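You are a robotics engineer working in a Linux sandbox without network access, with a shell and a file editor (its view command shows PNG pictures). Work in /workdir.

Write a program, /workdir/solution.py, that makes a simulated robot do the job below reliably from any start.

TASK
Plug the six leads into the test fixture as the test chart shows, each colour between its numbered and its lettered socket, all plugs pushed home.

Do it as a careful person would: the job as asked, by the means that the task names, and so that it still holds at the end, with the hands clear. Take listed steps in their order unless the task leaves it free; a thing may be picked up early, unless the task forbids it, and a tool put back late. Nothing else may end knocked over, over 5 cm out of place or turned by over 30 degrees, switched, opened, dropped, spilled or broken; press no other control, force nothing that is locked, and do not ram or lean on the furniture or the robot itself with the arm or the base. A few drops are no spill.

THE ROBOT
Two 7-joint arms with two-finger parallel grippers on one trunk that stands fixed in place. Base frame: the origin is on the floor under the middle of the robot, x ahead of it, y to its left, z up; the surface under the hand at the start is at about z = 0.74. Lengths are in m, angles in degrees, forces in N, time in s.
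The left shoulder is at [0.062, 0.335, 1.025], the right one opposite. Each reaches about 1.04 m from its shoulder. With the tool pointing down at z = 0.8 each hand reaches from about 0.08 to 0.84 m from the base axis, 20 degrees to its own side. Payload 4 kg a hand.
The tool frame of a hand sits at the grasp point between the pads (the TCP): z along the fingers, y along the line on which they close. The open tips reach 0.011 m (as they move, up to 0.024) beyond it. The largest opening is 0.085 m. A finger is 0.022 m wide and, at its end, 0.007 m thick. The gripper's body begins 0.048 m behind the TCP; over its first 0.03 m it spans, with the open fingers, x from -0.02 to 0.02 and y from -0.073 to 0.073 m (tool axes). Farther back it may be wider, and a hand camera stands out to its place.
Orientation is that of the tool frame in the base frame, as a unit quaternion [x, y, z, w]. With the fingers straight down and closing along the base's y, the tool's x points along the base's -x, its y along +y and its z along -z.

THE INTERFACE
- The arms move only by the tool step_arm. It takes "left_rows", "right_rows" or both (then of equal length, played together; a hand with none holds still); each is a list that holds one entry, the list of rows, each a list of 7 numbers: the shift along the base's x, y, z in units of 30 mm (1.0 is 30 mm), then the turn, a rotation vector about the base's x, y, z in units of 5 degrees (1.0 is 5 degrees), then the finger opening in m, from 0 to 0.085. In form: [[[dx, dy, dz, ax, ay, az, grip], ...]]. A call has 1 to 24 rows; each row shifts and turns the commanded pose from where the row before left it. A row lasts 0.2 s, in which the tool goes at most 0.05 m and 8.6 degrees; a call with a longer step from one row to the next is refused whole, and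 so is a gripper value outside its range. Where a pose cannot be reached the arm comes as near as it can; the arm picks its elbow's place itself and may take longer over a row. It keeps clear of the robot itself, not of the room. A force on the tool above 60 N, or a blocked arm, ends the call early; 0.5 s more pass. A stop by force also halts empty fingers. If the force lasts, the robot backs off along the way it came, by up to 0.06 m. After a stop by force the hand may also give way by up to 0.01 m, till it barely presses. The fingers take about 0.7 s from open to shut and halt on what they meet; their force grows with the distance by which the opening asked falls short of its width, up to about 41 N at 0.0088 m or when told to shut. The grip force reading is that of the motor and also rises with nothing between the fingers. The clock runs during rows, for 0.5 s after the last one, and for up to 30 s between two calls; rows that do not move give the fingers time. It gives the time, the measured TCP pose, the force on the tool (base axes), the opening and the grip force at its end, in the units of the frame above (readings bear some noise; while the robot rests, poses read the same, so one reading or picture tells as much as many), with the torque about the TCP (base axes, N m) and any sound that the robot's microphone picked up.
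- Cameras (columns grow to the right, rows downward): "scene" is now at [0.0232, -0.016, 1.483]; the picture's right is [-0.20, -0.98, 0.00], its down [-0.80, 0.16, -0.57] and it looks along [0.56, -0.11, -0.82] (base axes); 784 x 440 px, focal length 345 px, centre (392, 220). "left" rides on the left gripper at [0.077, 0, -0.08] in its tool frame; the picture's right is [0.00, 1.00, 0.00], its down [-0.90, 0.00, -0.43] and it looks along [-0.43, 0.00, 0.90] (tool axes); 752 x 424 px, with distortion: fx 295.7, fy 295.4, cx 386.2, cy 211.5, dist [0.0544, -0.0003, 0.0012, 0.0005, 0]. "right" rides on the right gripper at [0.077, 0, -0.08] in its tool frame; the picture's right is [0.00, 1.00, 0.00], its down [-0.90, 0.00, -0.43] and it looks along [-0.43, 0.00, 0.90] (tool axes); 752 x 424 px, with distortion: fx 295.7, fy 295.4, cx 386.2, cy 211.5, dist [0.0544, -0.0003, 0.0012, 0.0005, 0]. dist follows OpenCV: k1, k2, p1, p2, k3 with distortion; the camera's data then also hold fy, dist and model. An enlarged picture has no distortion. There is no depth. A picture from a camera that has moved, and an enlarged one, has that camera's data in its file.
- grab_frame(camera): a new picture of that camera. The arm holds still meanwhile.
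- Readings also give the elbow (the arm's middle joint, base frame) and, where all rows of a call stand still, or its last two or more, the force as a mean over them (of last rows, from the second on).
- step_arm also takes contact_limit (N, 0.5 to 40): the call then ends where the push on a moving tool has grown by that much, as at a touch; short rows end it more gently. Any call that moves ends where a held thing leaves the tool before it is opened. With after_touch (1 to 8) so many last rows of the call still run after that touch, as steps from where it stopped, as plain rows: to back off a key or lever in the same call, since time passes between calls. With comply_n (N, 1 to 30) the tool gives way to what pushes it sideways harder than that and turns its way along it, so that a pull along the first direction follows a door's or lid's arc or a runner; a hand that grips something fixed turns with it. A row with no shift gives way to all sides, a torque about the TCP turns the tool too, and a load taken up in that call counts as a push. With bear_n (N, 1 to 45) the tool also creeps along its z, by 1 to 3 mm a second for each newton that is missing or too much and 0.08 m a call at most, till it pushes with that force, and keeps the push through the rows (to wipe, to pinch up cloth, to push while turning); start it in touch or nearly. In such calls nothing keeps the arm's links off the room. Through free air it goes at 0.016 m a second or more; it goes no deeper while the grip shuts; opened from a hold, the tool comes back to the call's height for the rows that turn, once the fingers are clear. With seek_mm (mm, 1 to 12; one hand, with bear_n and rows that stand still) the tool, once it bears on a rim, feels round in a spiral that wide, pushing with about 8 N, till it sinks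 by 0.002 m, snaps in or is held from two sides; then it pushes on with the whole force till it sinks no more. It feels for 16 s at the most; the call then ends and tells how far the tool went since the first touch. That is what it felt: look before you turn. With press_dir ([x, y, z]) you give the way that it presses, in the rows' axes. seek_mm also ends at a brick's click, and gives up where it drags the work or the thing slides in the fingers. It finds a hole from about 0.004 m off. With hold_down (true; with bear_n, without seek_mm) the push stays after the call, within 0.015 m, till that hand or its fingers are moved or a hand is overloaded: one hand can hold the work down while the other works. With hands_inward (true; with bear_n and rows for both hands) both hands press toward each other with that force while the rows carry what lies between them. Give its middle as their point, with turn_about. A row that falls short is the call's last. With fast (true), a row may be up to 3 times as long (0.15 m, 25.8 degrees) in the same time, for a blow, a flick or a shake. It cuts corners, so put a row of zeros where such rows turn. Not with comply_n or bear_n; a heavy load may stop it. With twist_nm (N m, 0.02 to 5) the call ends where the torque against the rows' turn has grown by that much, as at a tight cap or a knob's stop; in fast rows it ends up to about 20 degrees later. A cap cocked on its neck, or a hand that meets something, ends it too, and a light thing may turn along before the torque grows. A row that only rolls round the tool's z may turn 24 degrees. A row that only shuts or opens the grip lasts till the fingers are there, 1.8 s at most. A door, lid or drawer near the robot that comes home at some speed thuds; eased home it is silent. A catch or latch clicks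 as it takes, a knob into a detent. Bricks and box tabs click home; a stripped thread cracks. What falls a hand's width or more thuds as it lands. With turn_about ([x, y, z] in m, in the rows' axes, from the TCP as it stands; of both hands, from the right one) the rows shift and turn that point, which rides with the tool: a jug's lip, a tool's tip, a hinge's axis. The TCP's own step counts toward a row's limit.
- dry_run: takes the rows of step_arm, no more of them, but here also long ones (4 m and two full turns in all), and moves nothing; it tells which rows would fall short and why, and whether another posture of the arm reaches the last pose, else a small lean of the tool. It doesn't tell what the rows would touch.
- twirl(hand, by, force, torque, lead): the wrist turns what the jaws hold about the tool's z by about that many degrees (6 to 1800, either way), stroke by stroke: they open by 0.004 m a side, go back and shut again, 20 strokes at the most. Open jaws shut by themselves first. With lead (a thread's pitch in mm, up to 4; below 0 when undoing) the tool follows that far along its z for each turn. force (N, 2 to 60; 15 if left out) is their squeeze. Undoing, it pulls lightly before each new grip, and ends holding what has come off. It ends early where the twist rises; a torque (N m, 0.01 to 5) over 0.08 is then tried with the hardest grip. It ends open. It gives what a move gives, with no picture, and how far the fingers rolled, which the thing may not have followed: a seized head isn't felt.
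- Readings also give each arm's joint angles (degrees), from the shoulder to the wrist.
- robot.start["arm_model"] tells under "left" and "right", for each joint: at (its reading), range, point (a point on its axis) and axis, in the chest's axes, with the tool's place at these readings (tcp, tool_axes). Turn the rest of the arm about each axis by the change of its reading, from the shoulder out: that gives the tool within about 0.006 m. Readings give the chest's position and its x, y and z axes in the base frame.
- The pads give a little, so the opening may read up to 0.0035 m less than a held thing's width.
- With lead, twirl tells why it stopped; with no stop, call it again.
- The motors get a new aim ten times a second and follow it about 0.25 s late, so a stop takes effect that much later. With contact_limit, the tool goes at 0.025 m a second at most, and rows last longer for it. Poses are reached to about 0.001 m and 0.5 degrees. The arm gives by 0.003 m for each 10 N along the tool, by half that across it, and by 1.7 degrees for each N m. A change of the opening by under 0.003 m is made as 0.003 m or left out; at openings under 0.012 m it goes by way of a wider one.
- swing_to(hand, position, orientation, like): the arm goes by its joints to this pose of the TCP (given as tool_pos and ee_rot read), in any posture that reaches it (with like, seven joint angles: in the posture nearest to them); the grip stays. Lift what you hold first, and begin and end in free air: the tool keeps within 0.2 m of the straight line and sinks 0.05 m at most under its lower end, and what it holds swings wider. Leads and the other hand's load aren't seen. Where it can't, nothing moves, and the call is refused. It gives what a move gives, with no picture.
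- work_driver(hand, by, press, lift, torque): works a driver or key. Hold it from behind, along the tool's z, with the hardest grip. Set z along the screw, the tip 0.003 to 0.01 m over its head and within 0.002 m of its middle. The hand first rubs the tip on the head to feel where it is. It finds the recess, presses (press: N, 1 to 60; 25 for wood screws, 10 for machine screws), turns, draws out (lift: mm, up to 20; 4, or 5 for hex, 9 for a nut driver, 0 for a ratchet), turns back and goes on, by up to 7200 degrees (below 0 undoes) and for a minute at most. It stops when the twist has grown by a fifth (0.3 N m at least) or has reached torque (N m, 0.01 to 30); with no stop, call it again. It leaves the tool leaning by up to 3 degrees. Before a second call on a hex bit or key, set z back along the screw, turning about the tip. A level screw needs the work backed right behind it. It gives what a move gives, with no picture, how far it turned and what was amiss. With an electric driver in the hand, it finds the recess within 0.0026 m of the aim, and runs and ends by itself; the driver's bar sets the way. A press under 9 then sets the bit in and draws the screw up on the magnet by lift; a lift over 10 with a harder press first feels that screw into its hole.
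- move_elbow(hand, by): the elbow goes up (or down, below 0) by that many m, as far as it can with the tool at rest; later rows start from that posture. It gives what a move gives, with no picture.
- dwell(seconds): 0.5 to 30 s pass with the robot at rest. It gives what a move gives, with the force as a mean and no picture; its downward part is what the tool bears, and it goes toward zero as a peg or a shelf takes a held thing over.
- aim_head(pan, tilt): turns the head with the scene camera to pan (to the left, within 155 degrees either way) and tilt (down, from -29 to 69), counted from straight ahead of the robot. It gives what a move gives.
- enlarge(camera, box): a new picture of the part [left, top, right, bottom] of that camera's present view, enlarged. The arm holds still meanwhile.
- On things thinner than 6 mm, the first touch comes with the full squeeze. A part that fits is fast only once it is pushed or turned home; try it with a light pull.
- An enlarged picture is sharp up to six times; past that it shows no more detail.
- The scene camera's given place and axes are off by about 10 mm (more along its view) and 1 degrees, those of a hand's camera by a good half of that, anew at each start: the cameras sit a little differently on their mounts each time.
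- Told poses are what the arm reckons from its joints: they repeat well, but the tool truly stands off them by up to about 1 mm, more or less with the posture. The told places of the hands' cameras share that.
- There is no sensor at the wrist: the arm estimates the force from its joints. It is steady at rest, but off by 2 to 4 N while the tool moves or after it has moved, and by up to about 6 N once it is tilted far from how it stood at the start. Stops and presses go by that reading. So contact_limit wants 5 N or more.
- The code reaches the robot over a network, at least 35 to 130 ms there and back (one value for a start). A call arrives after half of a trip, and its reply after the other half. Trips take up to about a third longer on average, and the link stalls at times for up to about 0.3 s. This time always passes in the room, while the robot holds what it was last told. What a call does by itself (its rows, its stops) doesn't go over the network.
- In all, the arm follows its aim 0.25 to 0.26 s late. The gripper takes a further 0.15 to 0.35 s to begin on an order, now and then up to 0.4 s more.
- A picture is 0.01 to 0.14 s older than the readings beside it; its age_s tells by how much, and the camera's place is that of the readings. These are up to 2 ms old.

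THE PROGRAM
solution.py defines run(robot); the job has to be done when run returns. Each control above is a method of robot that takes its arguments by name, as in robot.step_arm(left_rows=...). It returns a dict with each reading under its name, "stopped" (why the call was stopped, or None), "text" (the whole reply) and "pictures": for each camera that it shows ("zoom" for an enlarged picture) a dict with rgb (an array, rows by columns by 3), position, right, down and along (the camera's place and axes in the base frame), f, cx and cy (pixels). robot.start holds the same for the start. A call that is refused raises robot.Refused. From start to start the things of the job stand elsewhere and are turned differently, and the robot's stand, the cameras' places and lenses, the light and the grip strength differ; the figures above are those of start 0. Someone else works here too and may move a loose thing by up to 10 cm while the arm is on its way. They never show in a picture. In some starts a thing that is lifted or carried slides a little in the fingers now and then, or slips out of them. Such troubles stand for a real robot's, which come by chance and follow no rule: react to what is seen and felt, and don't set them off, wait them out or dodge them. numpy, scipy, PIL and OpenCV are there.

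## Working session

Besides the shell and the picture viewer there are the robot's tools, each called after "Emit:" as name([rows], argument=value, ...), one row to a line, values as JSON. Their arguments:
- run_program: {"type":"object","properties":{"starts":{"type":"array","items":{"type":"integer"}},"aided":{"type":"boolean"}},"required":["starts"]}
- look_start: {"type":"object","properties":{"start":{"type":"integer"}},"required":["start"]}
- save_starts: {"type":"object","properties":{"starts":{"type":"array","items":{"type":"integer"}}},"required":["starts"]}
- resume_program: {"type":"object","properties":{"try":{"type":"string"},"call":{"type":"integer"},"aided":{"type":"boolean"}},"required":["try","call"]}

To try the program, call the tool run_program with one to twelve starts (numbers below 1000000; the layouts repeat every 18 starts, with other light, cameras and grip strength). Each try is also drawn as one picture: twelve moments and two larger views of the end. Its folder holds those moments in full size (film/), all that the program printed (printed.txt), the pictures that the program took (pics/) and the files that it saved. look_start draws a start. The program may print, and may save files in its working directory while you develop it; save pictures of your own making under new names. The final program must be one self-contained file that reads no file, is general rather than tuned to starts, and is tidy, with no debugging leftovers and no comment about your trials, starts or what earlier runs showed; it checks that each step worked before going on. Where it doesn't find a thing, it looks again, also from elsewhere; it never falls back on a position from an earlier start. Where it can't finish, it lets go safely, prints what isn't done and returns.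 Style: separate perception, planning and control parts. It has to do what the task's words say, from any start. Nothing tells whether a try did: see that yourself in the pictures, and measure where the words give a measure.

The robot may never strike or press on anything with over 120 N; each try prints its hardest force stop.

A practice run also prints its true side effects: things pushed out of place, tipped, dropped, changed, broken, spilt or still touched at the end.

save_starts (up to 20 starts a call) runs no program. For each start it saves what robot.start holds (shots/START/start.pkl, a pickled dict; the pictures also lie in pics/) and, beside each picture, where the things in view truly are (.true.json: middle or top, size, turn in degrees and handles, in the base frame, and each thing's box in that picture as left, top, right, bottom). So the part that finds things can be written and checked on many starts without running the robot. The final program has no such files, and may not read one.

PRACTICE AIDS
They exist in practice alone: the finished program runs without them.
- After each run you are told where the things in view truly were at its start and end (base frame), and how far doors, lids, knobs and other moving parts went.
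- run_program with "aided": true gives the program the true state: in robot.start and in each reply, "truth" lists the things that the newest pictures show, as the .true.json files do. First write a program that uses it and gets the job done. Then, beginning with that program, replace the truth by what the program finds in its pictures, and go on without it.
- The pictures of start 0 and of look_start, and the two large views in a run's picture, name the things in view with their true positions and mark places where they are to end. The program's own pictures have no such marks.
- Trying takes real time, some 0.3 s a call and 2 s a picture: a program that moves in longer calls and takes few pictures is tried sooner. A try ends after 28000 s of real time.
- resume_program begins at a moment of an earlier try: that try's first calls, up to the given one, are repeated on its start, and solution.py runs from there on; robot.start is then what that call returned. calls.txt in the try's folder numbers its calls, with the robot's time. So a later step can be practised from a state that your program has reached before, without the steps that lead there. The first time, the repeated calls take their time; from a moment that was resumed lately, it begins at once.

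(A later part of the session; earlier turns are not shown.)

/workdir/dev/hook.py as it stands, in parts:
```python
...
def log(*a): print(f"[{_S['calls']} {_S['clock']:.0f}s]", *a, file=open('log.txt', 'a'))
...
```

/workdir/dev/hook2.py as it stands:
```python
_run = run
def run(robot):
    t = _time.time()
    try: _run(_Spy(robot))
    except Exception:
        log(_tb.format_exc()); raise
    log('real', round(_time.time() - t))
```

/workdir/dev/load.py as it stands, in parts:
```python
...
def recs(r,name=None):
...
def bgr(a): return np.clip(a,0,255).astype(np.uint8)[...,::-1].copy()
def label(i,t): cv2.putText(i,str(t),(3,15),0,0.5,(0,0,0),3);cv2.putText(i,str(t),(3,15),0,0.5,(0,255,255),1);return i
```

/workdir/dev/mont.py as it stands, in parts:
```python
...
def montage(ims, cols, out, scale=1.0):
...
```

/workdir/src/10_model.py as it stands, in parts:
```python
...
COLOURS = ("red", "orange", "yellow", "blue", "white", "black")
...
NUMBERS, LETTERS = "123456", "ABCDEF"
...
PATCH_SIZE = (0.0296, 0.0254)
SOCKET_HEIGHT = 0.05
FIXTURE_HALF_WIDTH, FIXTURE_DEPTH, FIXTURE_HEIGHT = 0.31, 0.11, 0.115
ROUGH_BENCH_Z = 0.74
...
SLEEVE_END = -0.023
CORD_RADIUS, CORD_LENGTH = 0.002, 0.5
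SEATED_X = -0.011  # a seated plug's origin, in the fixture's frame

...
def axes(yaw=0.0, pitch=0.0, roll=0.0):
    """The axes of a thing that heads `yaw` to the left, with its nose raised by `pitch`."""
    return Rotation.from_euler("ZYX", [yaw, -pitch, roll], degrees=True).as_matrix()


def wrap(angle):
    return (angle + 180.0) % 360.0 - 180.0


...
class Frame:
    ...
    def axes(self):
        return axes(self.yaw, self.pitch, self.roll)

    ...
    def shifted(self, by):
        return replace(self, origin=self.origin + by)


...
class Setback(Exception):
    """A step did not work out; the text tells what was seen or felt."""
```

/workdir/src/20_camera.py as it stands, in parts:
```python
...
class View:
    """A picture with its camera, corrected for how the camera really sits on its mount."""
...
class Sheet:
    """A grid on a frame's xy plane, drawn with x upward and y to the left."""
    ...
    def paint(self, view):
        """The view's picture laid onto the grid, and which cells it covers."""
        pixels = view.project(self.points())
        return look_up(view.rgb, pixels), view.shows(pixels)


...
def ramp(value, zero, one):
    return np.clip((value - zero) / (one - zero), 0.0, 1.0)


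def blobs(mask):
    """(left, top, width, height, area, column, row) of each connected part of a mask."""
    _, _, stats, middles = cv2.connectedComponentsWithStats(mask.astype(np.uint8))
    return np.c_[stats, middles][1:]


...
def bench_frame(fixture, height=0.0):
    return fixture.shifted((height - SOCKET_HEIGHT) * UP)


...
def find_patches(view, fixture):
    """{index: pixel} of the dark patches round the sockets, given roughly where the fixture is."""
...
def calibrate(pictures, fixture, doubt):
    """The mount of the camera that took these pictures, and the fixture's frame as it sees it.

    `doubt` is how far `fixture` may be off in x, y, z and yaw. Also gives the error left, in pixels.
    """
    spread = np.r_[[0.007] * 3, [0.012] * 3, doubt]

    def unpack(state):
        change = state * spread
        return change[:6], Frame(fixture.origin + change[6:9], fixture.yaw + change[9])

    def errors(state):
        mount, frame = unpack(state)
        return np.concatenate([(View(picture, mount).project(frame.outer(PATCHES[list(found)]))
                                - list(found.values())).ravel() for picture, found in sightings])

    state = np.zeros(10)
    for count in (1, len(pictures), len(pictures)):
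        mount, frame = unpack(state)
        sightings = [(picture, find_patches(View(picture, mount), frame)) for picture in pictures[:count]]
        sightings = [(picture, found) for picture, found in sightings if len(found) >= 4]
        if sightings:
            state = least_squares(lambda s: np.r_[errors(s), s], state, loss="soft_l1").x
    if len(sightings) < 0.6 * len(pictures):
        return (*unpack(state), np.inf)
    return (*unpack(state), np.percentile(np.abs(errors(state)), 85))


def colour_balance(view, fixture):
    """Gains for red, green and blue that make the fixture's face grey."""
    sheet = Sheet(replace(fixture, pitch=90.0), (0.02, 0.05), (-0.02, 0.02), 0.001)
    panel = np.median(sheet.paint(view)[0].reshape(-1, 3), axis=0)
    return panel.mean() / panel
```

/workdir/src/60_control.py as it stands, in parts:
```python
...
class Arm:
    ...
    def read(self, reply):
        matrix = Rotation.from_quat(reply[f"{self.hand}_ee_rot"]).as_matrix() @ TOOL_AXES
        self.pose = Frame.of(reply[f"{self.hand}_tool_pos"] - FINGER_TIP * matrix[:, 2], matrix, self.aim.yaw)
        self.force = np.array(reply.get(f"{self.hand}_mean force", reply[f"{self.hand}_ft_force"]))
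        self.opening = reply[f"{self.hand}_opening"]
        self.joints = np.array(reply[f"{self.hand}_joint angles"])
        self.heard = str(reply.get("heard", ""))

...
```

Emit:
run_program(starts=[4,11,13,16,3,14], aided=true)

```text
start 4: the program ran to its end; ended at 123 s after 125 calls; force stops 0; side effects: none; picture: runs/007_start4/film.png
truly, at the start (base frame, m): red test lead middle [0.411, 0.43, 0.743]; red two-pin plug middle [0.565, 0.408, 0.746], turned -109.0 degrees; red barrel plug middle [0.545, 0.352, 0.746], turned -109.0 degrees; white test lead middle [0.325, 0.243, 0.742]; white two-pin plug middle [0.48, 0.231, 0.746], turned -106.0 degrees; white barrel plug middle [0.463, 0.173, 0.746], turned -106.0 degrees; orange test lead middle [0.395, 0.122, 0.743]; orange two-pin plug middle [0.55, 0.115, 0.746], turned -104.0 degrees; orange barrel plug middle [0.535, 0.057, 0.746], turned -104.0 degrees; yellow test lead middle [0.387, -0.05, 0.743]; yellow two-pin plug middle [0.532, 0.0, 0.746], turned -83.0 degrees; yellow barrel plug middle [0.543, -0.059, 0.746], turned -82.0 degrees; black test lead middle [0.294, -0.074, 0.741]; black two-pin plug middle [0.443, -0.027, 0.746], turned -84.0 degrees; black barrel plug middle [0.448, -0.087, 0.746], turned -84.0 degrees; blue test lead middle [0.318, -0.201, 0.742]
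truly, at the end (base frame, m): red test lead middle [0.411, 0.43, 0.743]; red two-pin plug middle [0.565, 0.408, 0.746], turned -109.0 degrees; red barrel plug middle [0.545, 0.352, 0.746], turned -109.0 degrees; white test lead middle [0.325, 0.243, 0.742]; white two-pin plug middle [0.48, 0.231, 0.746], turned -106.0 degrees; white barrel plug middle [0.463, 0.173, 0.746], turned -106.0 degrees; orange test lead middle [0.395, 0.122, 0.743]; orange two-pin plug middle [0.55, 0.115, 0.746], turned -104.0 degrees; orange barrel plug middle [0.535, 0.057, 0.746], turned -104.0 degrees; yellow test lead middle [0.387, -0.05, 0.743]; yellow two-pin plug middle [0.532, 0.0, 0.746], turned -83.0 degrees; yellow barrel plug middle [0.543, -0.059, 0.746], turned -82.0 degrees; black test lead middle [0.294, -0.074, 0.741]; black two-pin plug middle [0.443, -0.027, 0.746], turned -84.0 degrees; black barrel plug middle [0.448, -0.087, 0.746], turned -84.0 degrees; blue test lead middle [0.318, -0.201, 0.742]

start 11: the program ran to its end; ended at 113 s after 104 calls; force stops 0; side effects: none; picture: runs/007_start11/film.png
truly, at the start (base frame, m): red test lead middle [0.463, 0.215, 0.743]; red two-pin plug middle [0.615, 0.246, 0.746], turned -90.0 degrees; red barrel plug middle [0.615, 0.186, 0.746], turned -90.0 degrees; white test lead middle [0.417, 0.035, 0.743]; white two-pin plug middle [0.564, 0.086, 0.746], turned -82.0 degrees; white barrel plug middle [0.571, 0.026, 0.746], turned -82.0 degrees; orange test lead middle [0.441, -0.055, 0.743]; orange two-pin plug middle [0.596, -0.041, 0.746], turned -96.0 degrees; orange barrel plug middle [0.589, -0.101, 0.746], turned -96.0 degrees; yellow test lead middle [0.459, -0.184, 0.743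]; yellow two-pin plug middle [0.612, -0.158, 0.746], turned -92.0 degrees; yellow barrel plug middle [0.61, -0.218, 0.746], turned -92.0 degrees; black test lead middle [0.377, -0.137, 0.743]; black two-pin plug middle [0.528, -0.175, 0.747], turned -116.0 degrees; black barrel plug middle [0.502, -0.229, 0.747], turned -116.0 degrees; blue test lead middle [0.439, -0.366, 0.743]
truly, at the end (base frame, m): red test lead middle [0.463, 0.215, 0.743]; red two-pin plug middle [0.615, 0.246, 0.746], turned -90.0 degrees; red barrel plug middle [0.615, 0.186, 0.746], turned -90.0 degrees; white test lead middle [0.417, 0.035, 0.743]; white two-pin plug middle [0.564, 0.086, 0.746], turned -82.0 degrees; white barrel plug middle [0.571, 0.026, 0.746], turned -82.0 degrees; orange test lead middle [0.441, -0.055, 0.743]; orange two-pin plug middle [0.596, -0.041, 0.746], turned -96.0 degrees; orange barrel plug middle [0.589, -0.101, 0.746], turned -96.0 degrees; yellow test lead middle [0.459, -0.184, 0.743]; yellow two-pin plug middle [0.612, -0.158, 0.746], turned -92.0 degrees; yellow barrel plug middle [0.61, -0.218, 0.746], turned -92.0 degrees; black test lead middle [0.377, -0.137, 0.743]; black two-pin plug middle [0.528, -0.175, 0.747], turned -116.0 degrees; black barrel plug middle [0.502, -0.229, 0.747], turned -116.0 degrees; blue test lead middle [0.439, -0.366, 0.743]

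start 13: the program ran to its end; ended at 109 s after 104 calls; force stops 0; side effects: none; picture: runs/007_start13/film.png
truly, at the start (base frame, m): red test lead middle [0.281, 0.149, 0.742]; red two-pin plug middle [0.413, 0.23, 0.746], turned -70.0 degrees; red barrel plug middle [0.433, 0.174, 0.746], turned -70.0 degrees; white test lead middle [0.366, 0.205, 0.746]; white two-pin plug middle [0.517, 0.183, 0.746], turned -108.0 degrees; white barrel plug middle [0.497, 0.126, 0.746], turned -108.0 degrees; orange test lead middle [0.308, 0.031, 0.744]; orange two-pin plug middle [0.441, 0.076, 0.746], turned -94.0 degrees; orange barrel plug middle [0.475, 0.004, 0.747], turned -93.0 degrees; yellow test lead middle [0.364, -0.01, 0.743]; yellow two-pin plug middle [0.514, -0.045, 0.746], turned -116.0 degrees; yellow barrel plug middle [0.489, -0.1, 0.746], turned -111.0 degrees; black test lead middle [0.307, -0.252, 0.744]; black two-pin plug middle [0.427, -0.153, 0.746], turned -63.0 degrees; black barrel plug middle [0.455, -0.205, 0.747], turned -66.0 degrees; blue test lead middle [0.313, -0.234, 0.744]
truly, at the end (base frame, m): red test lead middle [0.281, 0.149, 0.742]; red two-pin plug middle [0.413, 0.23, 0.746], turned -70.0 degrees; red barrel plug middle [0.433, 0.174, 0.746], turned -70.0 degrees; white test lead middle [0.366, 0.205, 0.746]; white two-pin plug middle [0.517, 0.183, 0.746], turned -108.0 degrees; white barrel plug middle [0.497, 0.126, 0.746], turned -108.0 degrees; orange test lead middle [0.308, 0.031, 0.744]; orange two-pin plug middle [0.441, 0.076, 0.746], turned -94.0 degrees; orange barrel plug middle [0.475, 0.004, 0.747], turned -93.0 degrees; yellow test lead middle [0.364, -0.01, 0.743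]; yellow two-pin plug middle [0.514, -0.045, 0.746], turned -116.0 degrees; yellow barrel plug middle [0.489, -0.1, 0.746], turned -111.0 degrees; black test lead middle [0.307, -0.252, 0.744]; black two-pin plug middle [0.427, -0.153, 0.746], turned -63.0 degrees; black barrel plug middle [0.455, -0.205, 0.747], turned -66.0 degrees; blue test lead middle [0.313, -0.234, 0.744]

start 16: the program ran to its end; ended at 116 s after 101 calls; force stops 0; side effects: none; picture: runs/007_start16/film.png
truly, at the start (base frame, m): red test lead middle [0.415, 0.403, 0.743]; red two-pin plug middle [0.543, 0.46, 0.746], turned -88.0 degrees; red barrel plug middle [0.579, 0.416, 0.746], turned -80.0 degrees; white test lead middle [0.416, 0.34, 0.743]; white two-pin plug middle [0.569, 0.34, 0.746], turned -99.0 degrees; white barrel plug middle [0.564, 0.29, 0.746], turned -99.0 degrees; orange test lead middle [0.395, 0.193, 0.743]; orange two-pin plug middle [0.549, 0.21, 0.746], turned -95.0 degrees; orange barrel plug middle [0.543, 0.15, 0.746], turned -95.0 degrees; yellow test lead middle [0.402, 0.015, 0.743]; yellow two-pin plug middle [0.539, 0.057, 0.746], turned -67.0 degrees; yellow barrel plug middle [0.562, 0.001, 0.746], turned -67.0 degrees; black test lead middle [0.305, 0.009, 0.742]; black two-pin plug middle [0.458, 0.033, 0.746], turned -92.0 degrees; black barrel plug middle [0.455, -0.027, 0.746], turned -92.0 degrees; blue test lead middle [0.362, -0.22, 0.743]
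truly, at the end (base frame, m): red test lead middle [0.415, 0.403, 0.743]; red two-pin plug middle [0.543, 0.46, 0.746], turned -88.0 degrees; red barrel plug middle [0.579, 0.416, 0.746], turned -80.0 degrees; white test lead middle [0.416, 0.34, 0.743]; white two-pin plug middle [0.569, 0.34, 0.746], turned -99.0 degrees; white barrel plug middle [0.564, 0.29, 0.746], turned -99.0 degrees; orange test lead middle [0.395, 0.193, 0.743]; orange two-pin plug middle [0.549, 0.21, 0.746], turned -95.0 degrees; orange barrel plug middle [0.543, 0.15, 0.746], turned -95.0 degrees; yellow test lead middle [0.402, 0.015, 0.743]; yellow two-pin plug middle [0.539, 0.057, 0.746], turned -67.0 degrees; yellow barrel plug middle [0.562, 0.001, 0.746], turned -67.0 degrees; black test lead middle [0.305, 0.009, 0.742]; black two-pin plug middle [0.458, 0.033, 0.746], turned -92.0 degrees; black barrel plug middle [0.455, -0.027, 0.746], turned -92.0 degrees; blue test lead middle [0.362, -0.22, 0.743]

start 3: the program ran to its end; ended at 100 s after 101 calls; force stops 0; side effects: none; picture: runs/007_start3/film.png
truly, at the start (base frame, m): red test lead middle [0.274, 0.308, 0.744]; red two-pin plug middle [0.407, 0.403, 0.746], turned -63.0 degrees; red barrel plug middle [0.412, 0.347, 0.746], turned -59.0 degrees; white test lead middle [0.341, 0.263, 0.743]; white two-pin plug middle [0.49, 0.301, 0.746], turned -87.0 degrees; white barrel plug middle [0.496, 0.241, 0.746], turned -91.0 degrees; orange test lead middle [0.317, 0.215, 0.744]; orange two-pin plug middle [0.466, 0.176, 0.746], turned -113.0 degrees; orange barrel plug middle [0.445, 0.126, 0.746], turned -119.0 degrees; yellow test lead middle [0.344, 0.009, 0.743]; yellow two-pin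 plug middle [0.486, 0.073, 0.746], turned -77.0 degrees; yellow barrel plug middle [0.499, 0.014, 0.746], turned -77.0 degrees; black test lead middle [0.328, -0.134, 0.744]; black two-pin plug middle [0.47, -0.073, 0.746], turned -82.0 degrees; black barrel plug middle [0.484, -0.131, 0.746], turned -82.0 degrees; blue test lead middle [0.331, -0.186, 0.744]
truly, at the end (base frame, m): red two-pin plug middle [0.407, 0.403, 0.746], turned -63.0 degrees; red barrel plug middle [0.412, 0.347, 0.746], turned -59.0 degrees; white test lead middle [0.341, 0.263, 0.743]; white two-pin plug middle [0.49, 0.301, 0.746], turned -87.0 degrees; white barrel plug middle [0.496, 0.241, 0.746], turned -91.0 degrees; orange test lead middle [0.317, 0.215, 0.744]; orange two-pin plug middle [0.466, 0.176, 0.746], turned -113.0 degrees; orange barrel plug middle [0.445, 0.126, 0.746], turned -119.0 degrees; yellow test lead middle [0.344, 0.009, 0.743]; yellow two-pin plug middle [0.486, 0.073, 0.746], turned -77.0 degrees; yellow barrel plug middle [0.499, 0.014, 0.746], turned -77.0 degrees; black test lead middle [0.328, -0.134, 0.744]; black two-pin plug middle [0.47, -0.073, 0.746], turned -82.0 degrees; black barrel plug middle [0.484, -0.131, 0.746], turned -82.0 degrees; blue test lead middle [0.331, -0.186, 0.744]; blue two-pin plug middle [0.471, -0.249, 0.746], turned -121.0 degrees

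start 14: the program ran to its end; ended at 106 s after 104 calls; force stops 0; side effects: none; picture: runs/007_start14/film.png
truly, at the start (base frame, m): red test lead middle [0.363, 0.294, 0.742]; red two-pin plug middle [0.517, 0.317, 0.746], turned -93.0 degrees; red barrel plug middle [0.513, 0.257, 0.746], turned -93.0 degrees; white test lead middle [0.474, 0.207, 0.743]; white two-pin plug middle [0.629, 0.211, 0.746], turned -100.0 degrees; white barrel plug middle [0.618, 0.152, 0.746], turned -100.0 degrees; orange test lead middle [0.476, 0.068, 0.743]; orange two-pin plug middle [0.631, 0.06, 0.746], turned -104.0 degrees; orange barrel plug middle [0.616, 0.002, 0.746], turned -104.0 degrees; yellow test lead middle [0.441, -0.132, 0.743]; yellow two-pin plug middle [0.581, -0.064, 0.746], turned -76.0 degrees; yellow barrel plug middle [0.596, -0.123, 0.746], turned -76.0 degrees; black test lead middle [0.429, -0.236, 0.743]; black two-pin plug middle [0.569, -0.17, 0.746], turned -73.0 degrees; black barrel plug middle [0.582, -0.226, 0.746], turned -84.0 degrees; blue test lead middle [0.457, -0.293, 0.743]
truly, at the end (base frame, m): red test lead middle [0.363, 0.294, 0.742]; red two-pin plug middle [0.517, 0.317, 0.746], turned -93.0 degrees; red barrel plug middle [0.513, 0.257, 0.746], turned -93.0 degrees; white test lead middle [0.474, 0.207, 0.743]; white two-pin plug middle [0.629, 0.211, 0.746], turned -100.0 degrees; white barrel plug middle [0.618, 0.152, 0.746], turned -100.0 degrees; orange test lead middle [0.476, 0.068, 0.743]; orange two-pin plug middle [0.631, 0.06, 0.746], turned -104.0 degrees; orange barrel plug middle [0.616, 0.002, 0.746], turned -104.0 degrees; yellow test lead middle [0.441, -0.132,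 0.743]; yellow two-pin plug middle [0.581, -0.064, 0.746], turned -76.0 degrees; yellow barrel plug middle [0.596, -0.123, 0.746], turned -76.0 degrees; black test lead middle [0.429, -0.236, 0.743]; black two-pin plug middle [0.569, -0.17, 0.746], turned -73.0 degrees; black barrel plug middle [0.582, -0.226, 0.746], turned -84.0 degrees; blue test lead middle [0.457, -0.293, 0.743]
```

```bash
cd /workdir; for d in $(ls -d runs/* | tail -6); do echo $d; cut -c1-250 $d/log.txt; done
```

```text
runs/007_start11
[1 3s] left [-35.2  15.6  -2.6  96.3   0.6  68.1 142.5] (399.8 550.1 979.7 | 70.0 0.0 -0.2)
[2 10s] right [-32.   15.4   1.5  96.5  -0.5  67.9 143.9] (399.5 -550.1 979.7 | -69.8 0.1 0.2)
[7 13s] calibrate mount [ -0.3   4.6  13.4 -18.3   6.9  -5.7] (673.0 -121.4 791.5 | -0.5 0.0 0.0) err 0.19 n 1 (0.2s)
[28 34s] calibrate mount [-1.3 -4.1 -2.4 -9.  -0.9  6.3] (673.9 -110.0 789.9 | -0.2 0.0 0.0) err 0.50 n 7 (1.0s)
[28 34s] [0.99   0.9893 1.0213] [ 37.4  50.2 -22.1  86.3  81.1  46.7  71.4]
[29 40s] [-49.4  17.2 -22.1  95.4   7.2  68.8 135.7]
[50 60s] calibrate mount [-2.7  2.  -0.9  5.9 -7.1 -4.5] (675.5 -109.6 790.3 | 0.0 0.0 0.0) err 0.30 n 7 (0.9s)
[50 60s] [0.992  0.9951 1.0131] [ 53.9  39.9  39.2 119.   21.5 -10.5 126.4]
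[51 64s] [ -6.3  17.1  35.6  97.1 -10.8  69.4 154. ]
[54 65s] calibrate mount [ -4.2   4.6  13.5 -19.5  -1.1 -11.7] (674.7 -109.8 790.1 | -0.1 0.0 0.0) err 0.25 n 1 (0.2s)
[54 65s] [1.0092 0.9902 1.0008]
[104 113s] real 113
runs/007_start13
[1 4s] left [-33.8  15.5  -1.   96.4   0.4  68.  142.6] (399.9 550.1 979.8 | 70.0 0.2 0.0)
[2 8s] right [-34.2  15.6  -1.4  96.1   0.3  68.3 142.9] (400.0 -549.8 980.1 | -69.8 -0.2 0.0)
[7 10s] calibrate mount [ 0.4  2.2  4.8 -8.5 -6.6  4.5] (573.4 -17.2 790.9 | -0.3 0.0 0.0) err 0.16 n 1 (0.2s)
[28 31s] calibrate mount [ 2.4 -0.8 -1.8 -7.6 -1.   5.3] (574.9 -11.0 789.3 | -0.1 0.0 0.0) err 0.23 n 7 (1.0s)
[28 31s] [0.9653 0.9616 1.0822] [ 24.1  43.3 -39.9 115.8  99.1  56.   47.4]
[29 37s] [-67.9  22.6 -48.9  94.9  17.8  70.9 125.4]
[50 57s] calibrate mount [ 4.3  2.7  9.1  6.  -6.6 -6.3] (573.8 -10.1 789.4 | -0.1 0.0 0.0) err 0.36 n 7 (1.1s)
[50 57s] [0.9443 0.9638 1.1069] [ 20.4  42.  -40.5 120.6 102.6  55.8  43.7]
[51 62s] [-69.6  23.3 -51.4  95.   18.9  71.  124. ]
[54 63s] calibrate mount [ -1.4   2.4   6.2  -8.6 -11.9   1.7] (574.3 -10.6 789.4 | -0.1 0.0 0.0) err 0.21 n 1 (0.2s)
[54 63s] [0.9674 0.9574 1.0848]
[104 109s] real 110
runs/007_start14
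[1 2s] left [-35.3  15.7  -2.7  96.2   0.7  68.1 142.4] (399.7 550.6 979.7 | 70.0 -0.1 -0.1)
[2 5s] right [-33.8  15.7  -0.7  96.    0.2  68.4 143. ] (399.7 -550.5 980.1 | -70.0 -0.1 -0.1)
[7 7s] calibrate mount [ -0.1   2.9   5.5 -11.2   1.9  -1.1] (672.2 -14.8 791.0 | -0.5 0.0 0.0) err 0.11 n 1 (0.2s)
[28 28s] calibrate mount [-5.7 -0.2  0.8 -3.4  0.8  6.7] (675.6 -11.1 790.6 | -0.2 0.0 0.0) err 0.32 n 7 (0.9s)
[28 28s] [0.9344 0.9836 1.0951] [ 31.9  42.  -14.4 103.3  91.8  34.6  60.1]
[29 33s] [-46.   16.6 -17.1  95.6   5.3  68.6 137.6]
[50 52s] calibrate mount [ 0.6  3.4 -5.5  7.3  2.3 -4.6] (674.4 -10.4 790.0 | -0.0 0.0 0.0) err 0.30 n 7 (0.9s)
[50 52s] [1.0348 0.9684 0.999 ] [ 65.1  44.5  39.6 108.7  53.5   0.9  83.5]
[51 57s] [-17.7  15.5  20.1  97.1  -6.   68.1 149.3]
[54 58s] calibrate mount [-1.   2.4  7.6 -9.7 -1.1 -6.3] (675.0 -10.7 790.4 | -0.1 0.0 0.0) err 0.16 n 1 (0.2s)
[54 58s] [0.9427 0.981  1.0871]
[104 106s] real 110
runs/007_start16
[1 16s] left [-33.9  15.6  -0.9  96.2   0.   68.2 143.1] (400.4 549.7 979.9 | 70.0 -0.1 -0.2)
[2 19s] right [-33.1  15.4   0.4  96.4  -0.4  68.1 143.5] (399.1 -550.1 980.0 | -70.2 -0.0 0.3)
[7 21s] calibrate mount [ -0.    3.    6.3 -12.    0.3  -0.1] (619.2 97.0 791.0 | 1.1 0.0 0.0) err 0.14 n 1 (0.2s)
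[25 39s] calibrate mount [0.9 3.2 1.7 2.5 3.5 4.5] (626.3 88.9 790.4 | 0.0 0.0 0.0) err 0.36 n 6 (0.8s)
[25 39s] [0.975  0.945  1.0916] [ 64.4  38.4  41.7 125.9  -1.7 -11.7 143.3]
[26 43s] [  9.3  21.8  59.2  97.6 -19.7  72.  164.3]
[47 64s] calibrate mount [-0.8  3.1 -1.2  5.3 -5.6 -6.5] (624.3 90.7 790.2 | 0.0 0.0 0.0) err 0.24 n 7 (1.0s)
[47 64s] [0.9807 0.963  1.0616] [ 32.   48.3 -33.8  98.1  91.3  54.   60.2]
[48 69s] [-63.2  20.8 -41.7  94.9  14.6  70.2 128.7]
[51 70s] calibrate mount [ 0.6  2.2 10.9 -8.4  7.5 14.5] (625.3 89.8 790.3 | 0.0 0.0 0.0) err 0.17 n 1 (0.2s)
[51 70s] [0.9931 0.9651 1.045 ]
[101 116s] real 111
runs/007_start3
[1 2s] left [-33.7  15.6  -0.7  96.2   0.2  68.2 142.9] (399.7 550.2 980.0 | 70.0 -0.0 0.0)
[2 5s] right [-34.7  15.7  -1.8  96.1   0.4  68.3 142.9] (399.3 -550.8 980.4 | -69.9 -0.1 0.1)
[7 8s] calibrate mount [-0.4 -0.5 -1.5  1.8 -1.3 -0.1] (568.5 93.7 789.7 | -0.2 0.0 0.0) err 0.12 n 1 (0.2s)
[25 26s] calibrate mount [  2.   -0.7  -9.7   2.2 -10.3   5.1] (575.3 91.2 790.7 | -0.1 0.0 0.0) err 0.38 n 6 (0.9s)
[25 26s] [0.9145 0.9735 1.1373] [ 72.4  37.2  45.8 133.4  -1.3 -15.6 140.5]
[26 30s] [ 10.4  22.6  61.3  97.5 -20.8  72.5 165.4]
[47 52s] calibrate mount [ 0.3  4.9 -1.6  5.   6.1  1.9] (574.7 89.0 789.6 | -0.1 0.0 0.0) err 0.26 n 7 (1.1s)
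[47 52s] [0.9182 0.9788 1.1245] [ 36.8  46.3 -33.6 103.7  90.1  57.   52.3]
[48 57s] [-60.8  19.6 -37.9  95.5  12.8  69.1 129.8]
[51 58s] calibrate mount [ 1.5 -2.1  1.1  5.4  2.  -1.8] (575.0 90.1 790.1 | -0.1 0.0 0.0) err 0.14 n 1 (0.2s)
[51 58s] [0.9212 0.9806 1.1177]
[101 100s] real 99
runs/007_start4
[1 8s] left [-33.4  15.5  -0.1  96.3  -0.1  68.2 143.5] (399.7 550.0 980.0 | 69.8 -0.0 -0.3)
[2 11s] right [-33.3  15.6  -0.2  96.1   0.   68.3 142.9] (399.8 -550.0 980.1 | -70.2 -0.2 0.0)
[7 13s] calibrate mount [-0.5 -1.1 -3.   3.3  3.9 -3.5] (657.2 42.9 789.5 | 0.3 0.0 0.0) err 0.13 n 1 (0.2s)
[28 34s] calibrate mount [ 4.7 -2.2 -4.4  4.9 -9.7  8.4] (625.7 38.6 790.4 | -0.1 0.0 0.0) err 0.68 n 7 (1.0s)
[28 34s] [0.9519 0.995  1.0588] [ 67.   44.1  44.  114.1  34.3  -3.9 103.2]
[29 39s] [ -8.8  16.9  31.5  96.6  -9.1  69.4 152.4]
[50 58s] calibrate mount [0. 0. 0. 0. 0. 0.] (657.2 42.9 789.5 | 0.3 0.0 0.0) err inf n 7 (0.8s)
[71 74s] calibrate mount [ 3.   5.3  6.2 -8.9 -4.9 -4.8] (624.3 39.7 789.2 | -0.1 0.0 0.0) err 0.44 n 7 (0.9s)
[71 74s] [1.0025 0.9793 1.019 ] [ 19.9  48.8 -44.  103.5  97.5  58.   60.4]
[72 79s] [-75.5  27.8 -63.1  94.7  25.5  73.6 118.1]
[75 80s] calibrate mount [ -1.2   5.1 -23.7 -17.4   4.6   2.7] (625.0 39.2 789.8 | -0.1 0.0 0.0) err 0.31 n 1 (0.2s)
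[75 80s] [0.9754 0.9775 1.0507]
[125 123s] real 124
```

```bash
cd /workdir
sed -i "s|^def rundir(r).*|def rundir(r): return f'/workdir/runs/{r}'|" dev/load.py
cat > dev/v1.py <<'E'
from load import *
a=[];b=[]
for s in (4,11,13,16,3,14):
    for n,c,o,T in recs(f'007_start{s}','chart'): a.append(label(bgr(o[2].rgb),s))
    for n,c,(fx,vs),T in recs(f'007_start{s}','survey'):
        if s in(4,13,3):
            sh=Sheet(bench_frame(fx,0.0065),(-0.45,0.02),(-0.6,0.6),0.0008)
            (l,sl),(r,sr)=[sh.paint(v) for v in vs];l[:,750:]=(r*sr[...,None])[:,750:];l[:,:750]*=sl[:,:750,None];b.append(bgr(l))
montage(a,3,'dev/m1.png',0.66);montage(b,1,'dev/m2.png')
E
python3 dev/v1.py
```

```text
(no output)
```

View /workdir/dev/m1.png

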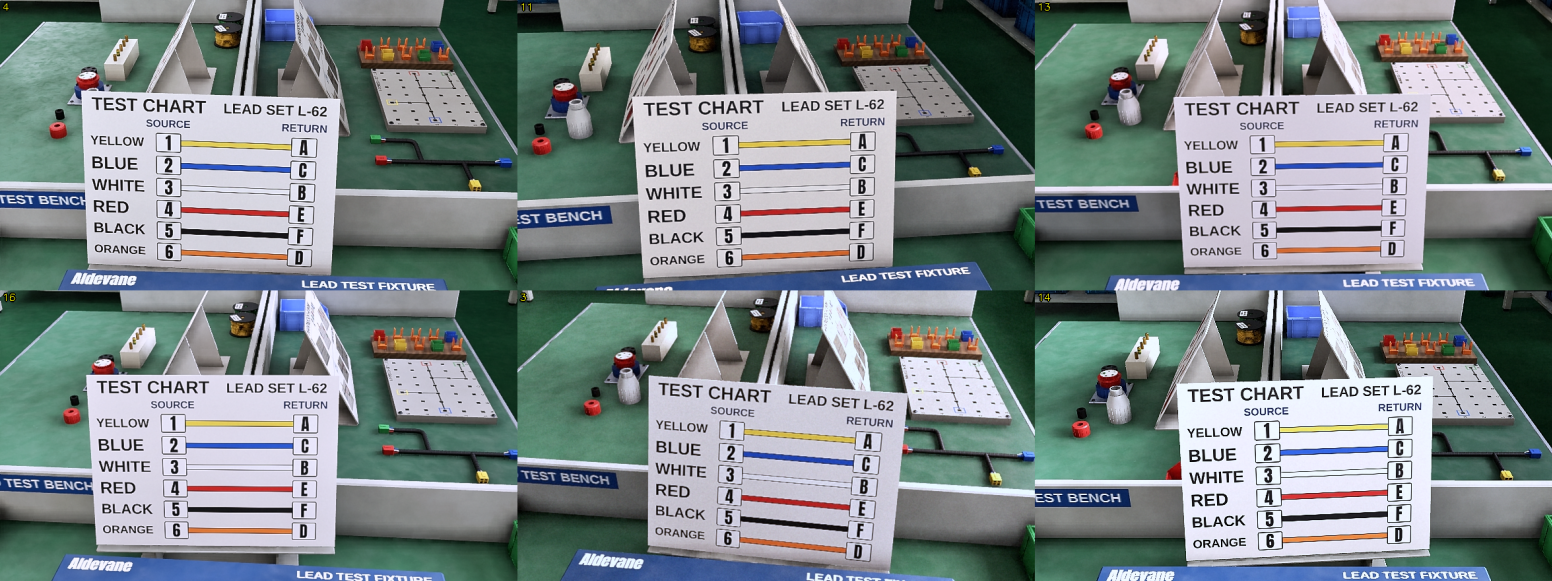

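View /workdir/dev/m2.png

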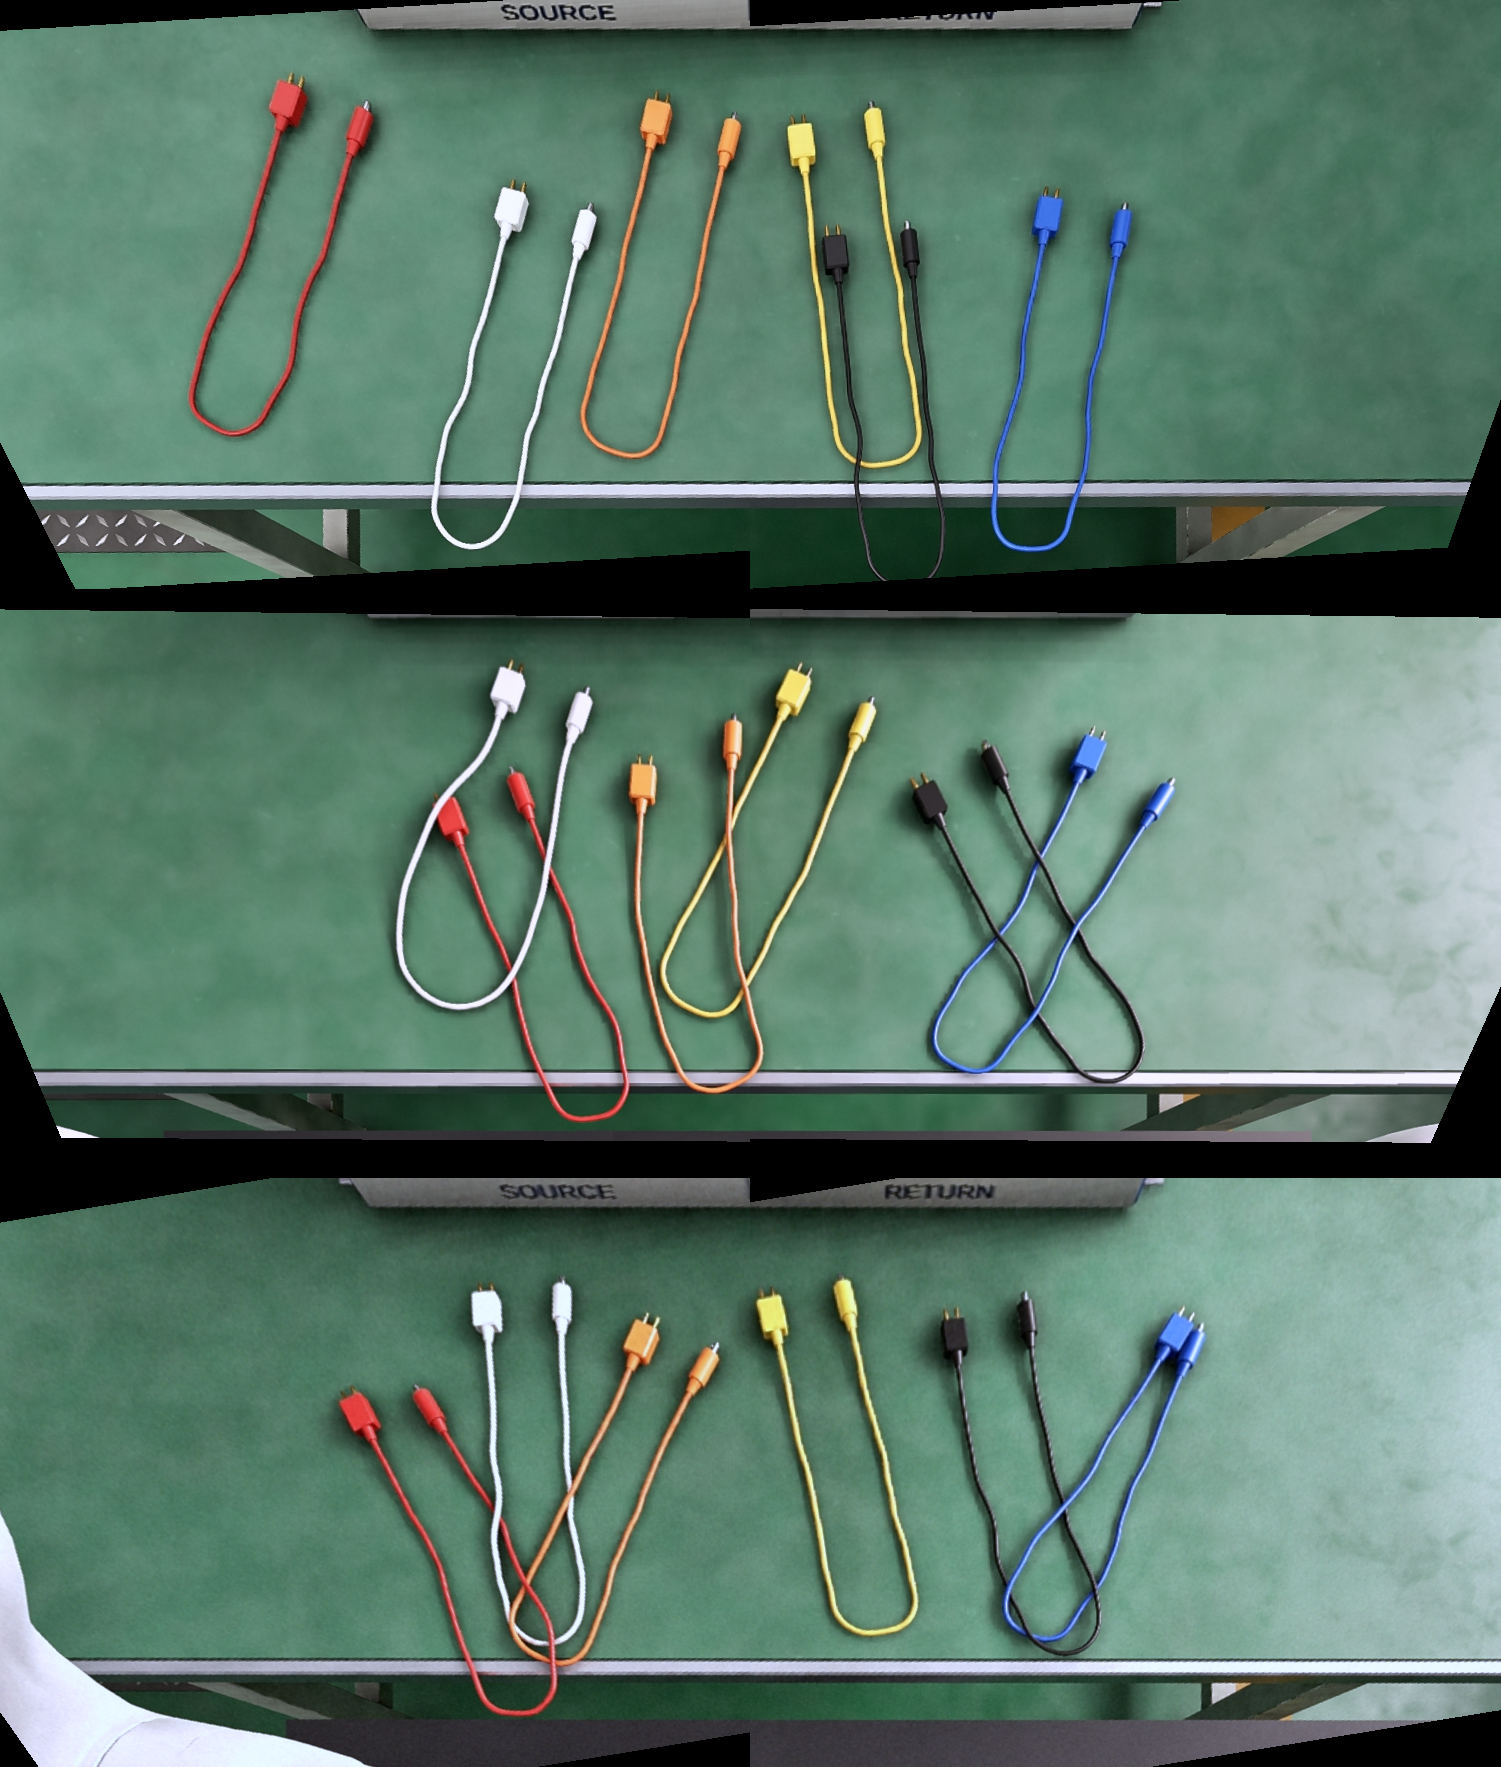

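```bash
cd /workdir
python3 - <<'E'
import re
p='src/20_camera.py';s=open(p).read()
s=s.replace('''    panel = np.median(sheet.paint(view)[0].reshape(-1, 3), axis=0)
''','''    panel = np.median(sheet.paint(view)[0].reshape(-1, 3), axis=0) / PANEL_TINT
''').replace("that make the fixture's face grey","that give the fixture's face its own warm grey")
s=s.replace('''    state = np.zeros(10)
    for count in (1, len(pictures), len(pictures)):
        mount, frame = unpack(state)
        sightings = [(picture, find_patches(View(picture, mount), frame)) for picture in pictures[:count]]
''','''    state = np.zeros(10)
    for count in (1, len(pictures), len(pictures)):
        mount, frame = unpack(state)
        depths = (0.0, 0.025, -0.025) if count == 1 else (0.0,)
        sightings = [(picture, max((find_patches(View(picture, mount), frame.shifted(depth * frame.axes[:, 0]))
                                    for depth in depths), key=len)) for picture in pictures[:count]]
''')
open(p,'w').write(s)
p='src/10_model.py';s=open(p).read()
s=s.replace("SOCKET_HEIGHT = 0.05\n","PANEL_TINT = np.array([1.0, 1.01, 0.945])\nSOCKET_HEIGHT = 0.05\n").replace("0.002, 0.5\n","0.002, 0.55\n")
open(p,'w').write(s)
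E
cat > src/30_chart.py <<'E'

# ======================================================================================
# Perception: colours and the chart
# ======================================================================================

HUES = {"red": (-25, 12), "orange": (12, 38), "yellow": (38, 72), "blue": (200, 250)}


def vivid_shares(rgb):
    """How surely each pixel is red, orange, yellow and blue."""
    hue, saturation, value = cv2.split(cv2.cvtColor(rgb, cv2.COLOR_RGB2HSV))
    vivid = ramp(saturation, 0.22, 0.36) * ramp(saturation * value, 14, 26)
    return np.stack([vivid * ramp(np.abs(wrap(hue - (low + high) / 2)) - (high - low) / 2, 2, -2)
                     for low, high in HUES.values()], -1)


def chart_bars(rgb):
    """The left and right ends of the chart's coloured bars, as pixels."""
    paper = ndimage.maximum_filter(rgb.min(-1), (21, 1)) > 0.6 * np.percentile(rgb.min(-1), 90)
    bars = []
    for share in np.moveaxis(vivid_shares(rgb), -1, 0):
        count, labels = cv2.connectedComponents(cv2.morphologyEx((share > 0.5).astype(np.uint8), cv2.MORPH_OPEN,
                                                                 np.ones((2, 9))))
        found = []
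        for label in range(1, count):
            pixels = np.argwhere(labels == label)[:, ::-1]
            spreads, ways = np.linalg.eigh(np.cov(pixels.T))
            half = np.sqrt(3 * spreads[1]) * ways[:, 1] * np.sign(ways[0, 1])
            if half[0] > 40 and spreads[1] > 100 * spreads[0] and paper[labels == label].mean() > 0.9:
                found.append((half[0], [pixels.mean(0) - half, pixels.mean(0) + half]))
        if found:
            bars.append(max(found, key=lambda bar: bar[0])[1])
    return np.array(bars, np.float32)


def glyph_pattern(ink):
    left, top, width, height = cv2.boundingRect(ink)
    pattern = cv2.resize(ink[top:top + height, left:left + width].astype(np.float32), (16, 24),
                         interpolation=cv2.INTER_AREA)
    pattern = cv2.GaussianBlur(pattern, (0, 0), 1.0).ravel()
    pattern -= pattern.mean()
    return pattern / (np.linalg.norm(pattern) + 1e-9)


GLYPHS = {  # bold, narrow type
    "1": "...## ..### ##### ..### ..### ..### ..### ..### ..###",
    "2": ".###. ##.## ##.## ...## ..### .###. ###.. ##... #####",
    "3": ".###. ##.## ##.## ...## ..##. ...## ##.## ##.## .###.",
    "4": "..##. ..##. .###. .###. #.##. #.##. ##### ..##. ..##.",
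    "5": "##### ##... ##... ##### ##.## ...## ##.## ##.## .###.",
    "6": ".###. ##.## ##... ####. ##### ##.## ##.## ##.## .###.",
    "A": ".###. .###. .###. .#.#. .#.#. ##.## ##### ##.## ##.##",
    "B": "####. ##### ##.## ##### ####. ##.## ##.## ##### ####.",
    "C": ".###. ##.## ##.## ##.## ##... ##... ##.## ##.## .###.",
    "D": "####. ##### ##.## ##.## ##.## ##.## ##.## ##### ####.",
    "E": "##### ##### ##... ##... ##### ##... ##... ##### #####",
    "F": "##### ##### ##... ##### ##### ##... ##... ##... ##...",
}


def read_glyphs(inks, alphabet):
    """The characters of an alphabet, each used once, in the order of these inked shapes."""
    shapes = [np.array([[dot == "#" for dot in row] for row in GLYPHS[c].split()], np.uint8) for c in alphabet]
    known = np.array([glyph_pattern(np.kron(shape, np.ones((8, 8), np.uint8))) for shape in shapes])
    seen = np.array([glyph_pattern(ink) for ink in inks])
    rows, columns = linear_sum_assignment(seen @ known.T, maximize=True)
    if (seen @ known.T)[rows, columns].min() < 0.4:
        raise Setback("the chart's characters are unclear")
    return [alphabet[column] for column in columns]


def read_chart(view):
    """{(colour, kind): socket} from a picture of the chart."""
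    rgb = view.rgb
    bars = chart_bars(rgb)
    lengths = [np.linalg.norm(right - left) for left, right in bars]
    bars = sorted((bar for bar, length in zip(bars, lengths) if abs(length / np.median(lengths) - 1) < 0.15),
                  key=lambda bar: bar[0, 1])
    if len(bars) < 3:
        raise Setback("the chart's bars are not in view")
    drop = 300 * np.linalg.norm(bars[-1].mean(0) - bars[0].mean(0)) / np.median(lengths)
    corners = np.float32([(x, 300 + y) for y in (-drop / 2, drop / 2) for x in (100, 400)])
    flat = cv2.warpPerspective(rgb, cv2.getPerspectiveTransform(np.vstack([bars[0], bars[-1]]), corners), (500, 600))
    paper = np.percentile(flat[250:350, 100:400].mean(-1), 75)
    ink = cv2.morphologyEx((flat.max(-1) < 0.5 * paper).astype(np.uint8), cv2.MORPH_OPEN, np.ones((3, 3)))
    sides = []
    for middle, alphabet in ((65, NUMBERS), (435, LETTERS)):
        boxes = sorted((top, left, width, height) for left, top, width, height, area, column, _ in blobs(ink).astype(int)
                       if abs(column - middle) < 14 and 28 < height < 52 and 0.2 < width / height < 0.8
                       and area > 0.45 * width * height)
        if len(boxes) < 6:
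            raise Setback("the chart does not show six rows")
        boxes = min((boxes[i:i + 6] for i in range(len(boxes) - 5)), key=lambda six: np.diff(six, axis=0)[:, 0].std())
        signs = read_glyphs([ink[top:top + height, left:left + width] for top, left, width, height in boxes], alphabet)
        sides.append((signs, [top + height / 2 for top, _, _, height in boxes]))
    (numbers, left_rows), (letters, right_rows) = sides
    bar_rgb = np.float32([[np.median(flat[row - 2:row + 3, 150:350], axis=(0, 1))
                           for row in np.mean([left_rows, right_rows], axis=0).astype(int)]])
    vivid, light = vivid_shares(bar_rgb)[0], ramp(bar_rgb[0].mean(-1) / paper, 0.3, 0.7)
    shares = np.c_[vivid, (1 - vivid.max(-1))[:, None] * np.c_[light, 1 - light]]
    if sorted(shares.argmax(-1)) != list(range(6)):
        raise Setback("the chart's colours are unclear")
    return {(COLOURS[colour], kind): socket for colour, *sockets in zip(shares.argmax(-1), numbers, letters)
            for kind, socket in zip(KINDS, sockets)}

E
cat > dev/t_chart.py <<'E'
from load import *
import load
orig=load.read_glyphs;ims=[]
def rg(inks,al):
    shapes=[np.array([[d=="#" for d in row] for row in GLYPHS[c].split()],np.uint8) for c in al]
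    known=np.array([glyph_pattern(np.kron(s,np.ones((8,8),np.uint8))) for s in shapes]);S=np.array([glyph_pattern(i) for i in inks])@known.T
    r,c=linear_sum_assignment(S,maximize=True);best=S[r,c].sum();alt=[]
    for i in range(6):
        T=S.copy();T[i,c[i]]=-9;a,b=linear_sum_assignment(T,maximize=True);alt.append(best-T[a,b].sum())
    print('   ',np.round(S[r,c],2),'margin',np.round(alt,2),(S.argmax(1)==c).all());ims.extend(np.pad(i*255,4) for i in inks)
    return orig(inks,al)
load.read_glyphs=rg
for s in (4,11,13,16,3,14):
    for n,c,o,T in recs(f'007_start{s}','chart'):
        v=o[2];v.balance=v.balance*PANEL_TINT/PANEL_TINT.mean();print(s,np.percentile(v.rgb[200:380,280:450].reshape(-1,3),65,axis=0))
        try:print(''.join(f'{k[0]}{x} ' for k,x in read_chart(v).items()))
        except Setback as e:print(e)
montage(ims,24,'dev/m1.png',2)
E
python3 dev/t_chart.py
```

```text
4 [221.8074 222.5234 219.7462]
    [0.86 0.79 0.85 0.75 0.83 0.86] margin [1.09 0.85 0.85 1.09 0.69 0.69] True
    [0.84 0.86 0.82 0.87 0.91 0.96] margin [1.36 0.5  0.35 0.66 0.66 0.35] True
yellow1 yellowA blue2 blueC white3 whiteB red4 redE black5 blackF orange6 orangeD 
11 [216.1814 213.2111 204.5207]
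    [0.88 0.8  0.89 0.6  0.82 0.87] margin [0.82 0.82 0.82 0.82 0.76 0.76] True
    [0.78 0.88 0.83 0.84 0.94 0.9 ] margin [1.27 0.46 0.43 0.56 0.56 0.43] True
yellow1 yellowA blue2 blueC white3 whiteB red4 redE black5 blackF orange6 orangeD 
13 [216.0613 210.0897 212.3194]
    [0.87 0.84 0.88 0.57 0.85 0.86] margin [0.78 0.87 0.87 0.78 0.66 0.66] True
    [0.84 0.88 0.82 0.93 0.91 0.88] margin [1.41 0.55 0.41 0.57 0.57 0.41] True
yellow1 yellowA blue2 blueC white3 whiteB red4 redE black5 blackF orange6 orangeD 
16 [224.8281 222.6686 224.5808]
    [0.86 0.81 0.83 0.55 0.87 0.85] margin [0.7  0.8  0.8  0.7  0.75 0.75] True
    [0.77 0.8  0.75 0.88 0.94 0.9 ] margin [1.15 0.29 0.29 0.66 0.66 0.39] True
yellow1 yellowA blue2 blueC white3 whiteB red4 redE black5 blackF orange6 orangeD 
3 [206.6927 205.1184 205.8808]
    [0.84 0.83 0.9  0.62 0.87 0.9 ] margin [0.76 0.79 0.79 0.76 0.73 0.73] True
    [0.85 0.83 0.77 0.78 0.91 0.91] margin [1.28 0.41 0.29 0.53 0.53 0.29] True
yellow1 yellowA blue2 blueC white3 whiteB red4 redE black5 blackF orange6 orangeD 
14 [243.0906 246.4557 248.2211]
    [0.86 0.8  0.86 0.66 0.77 0.84] margin [0.97 0.86 0.86 0.97 0.5  0.5 ] True
    [0.85 0.86 0.8  0.91 0.89 0.91] margin [1.39 0.47 0.38 0.66 0.66 0.38] True
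yellow1 yellowA blue2 blueC white3 whiteB red4 redE black5 blackF orange6 orangeD 
```

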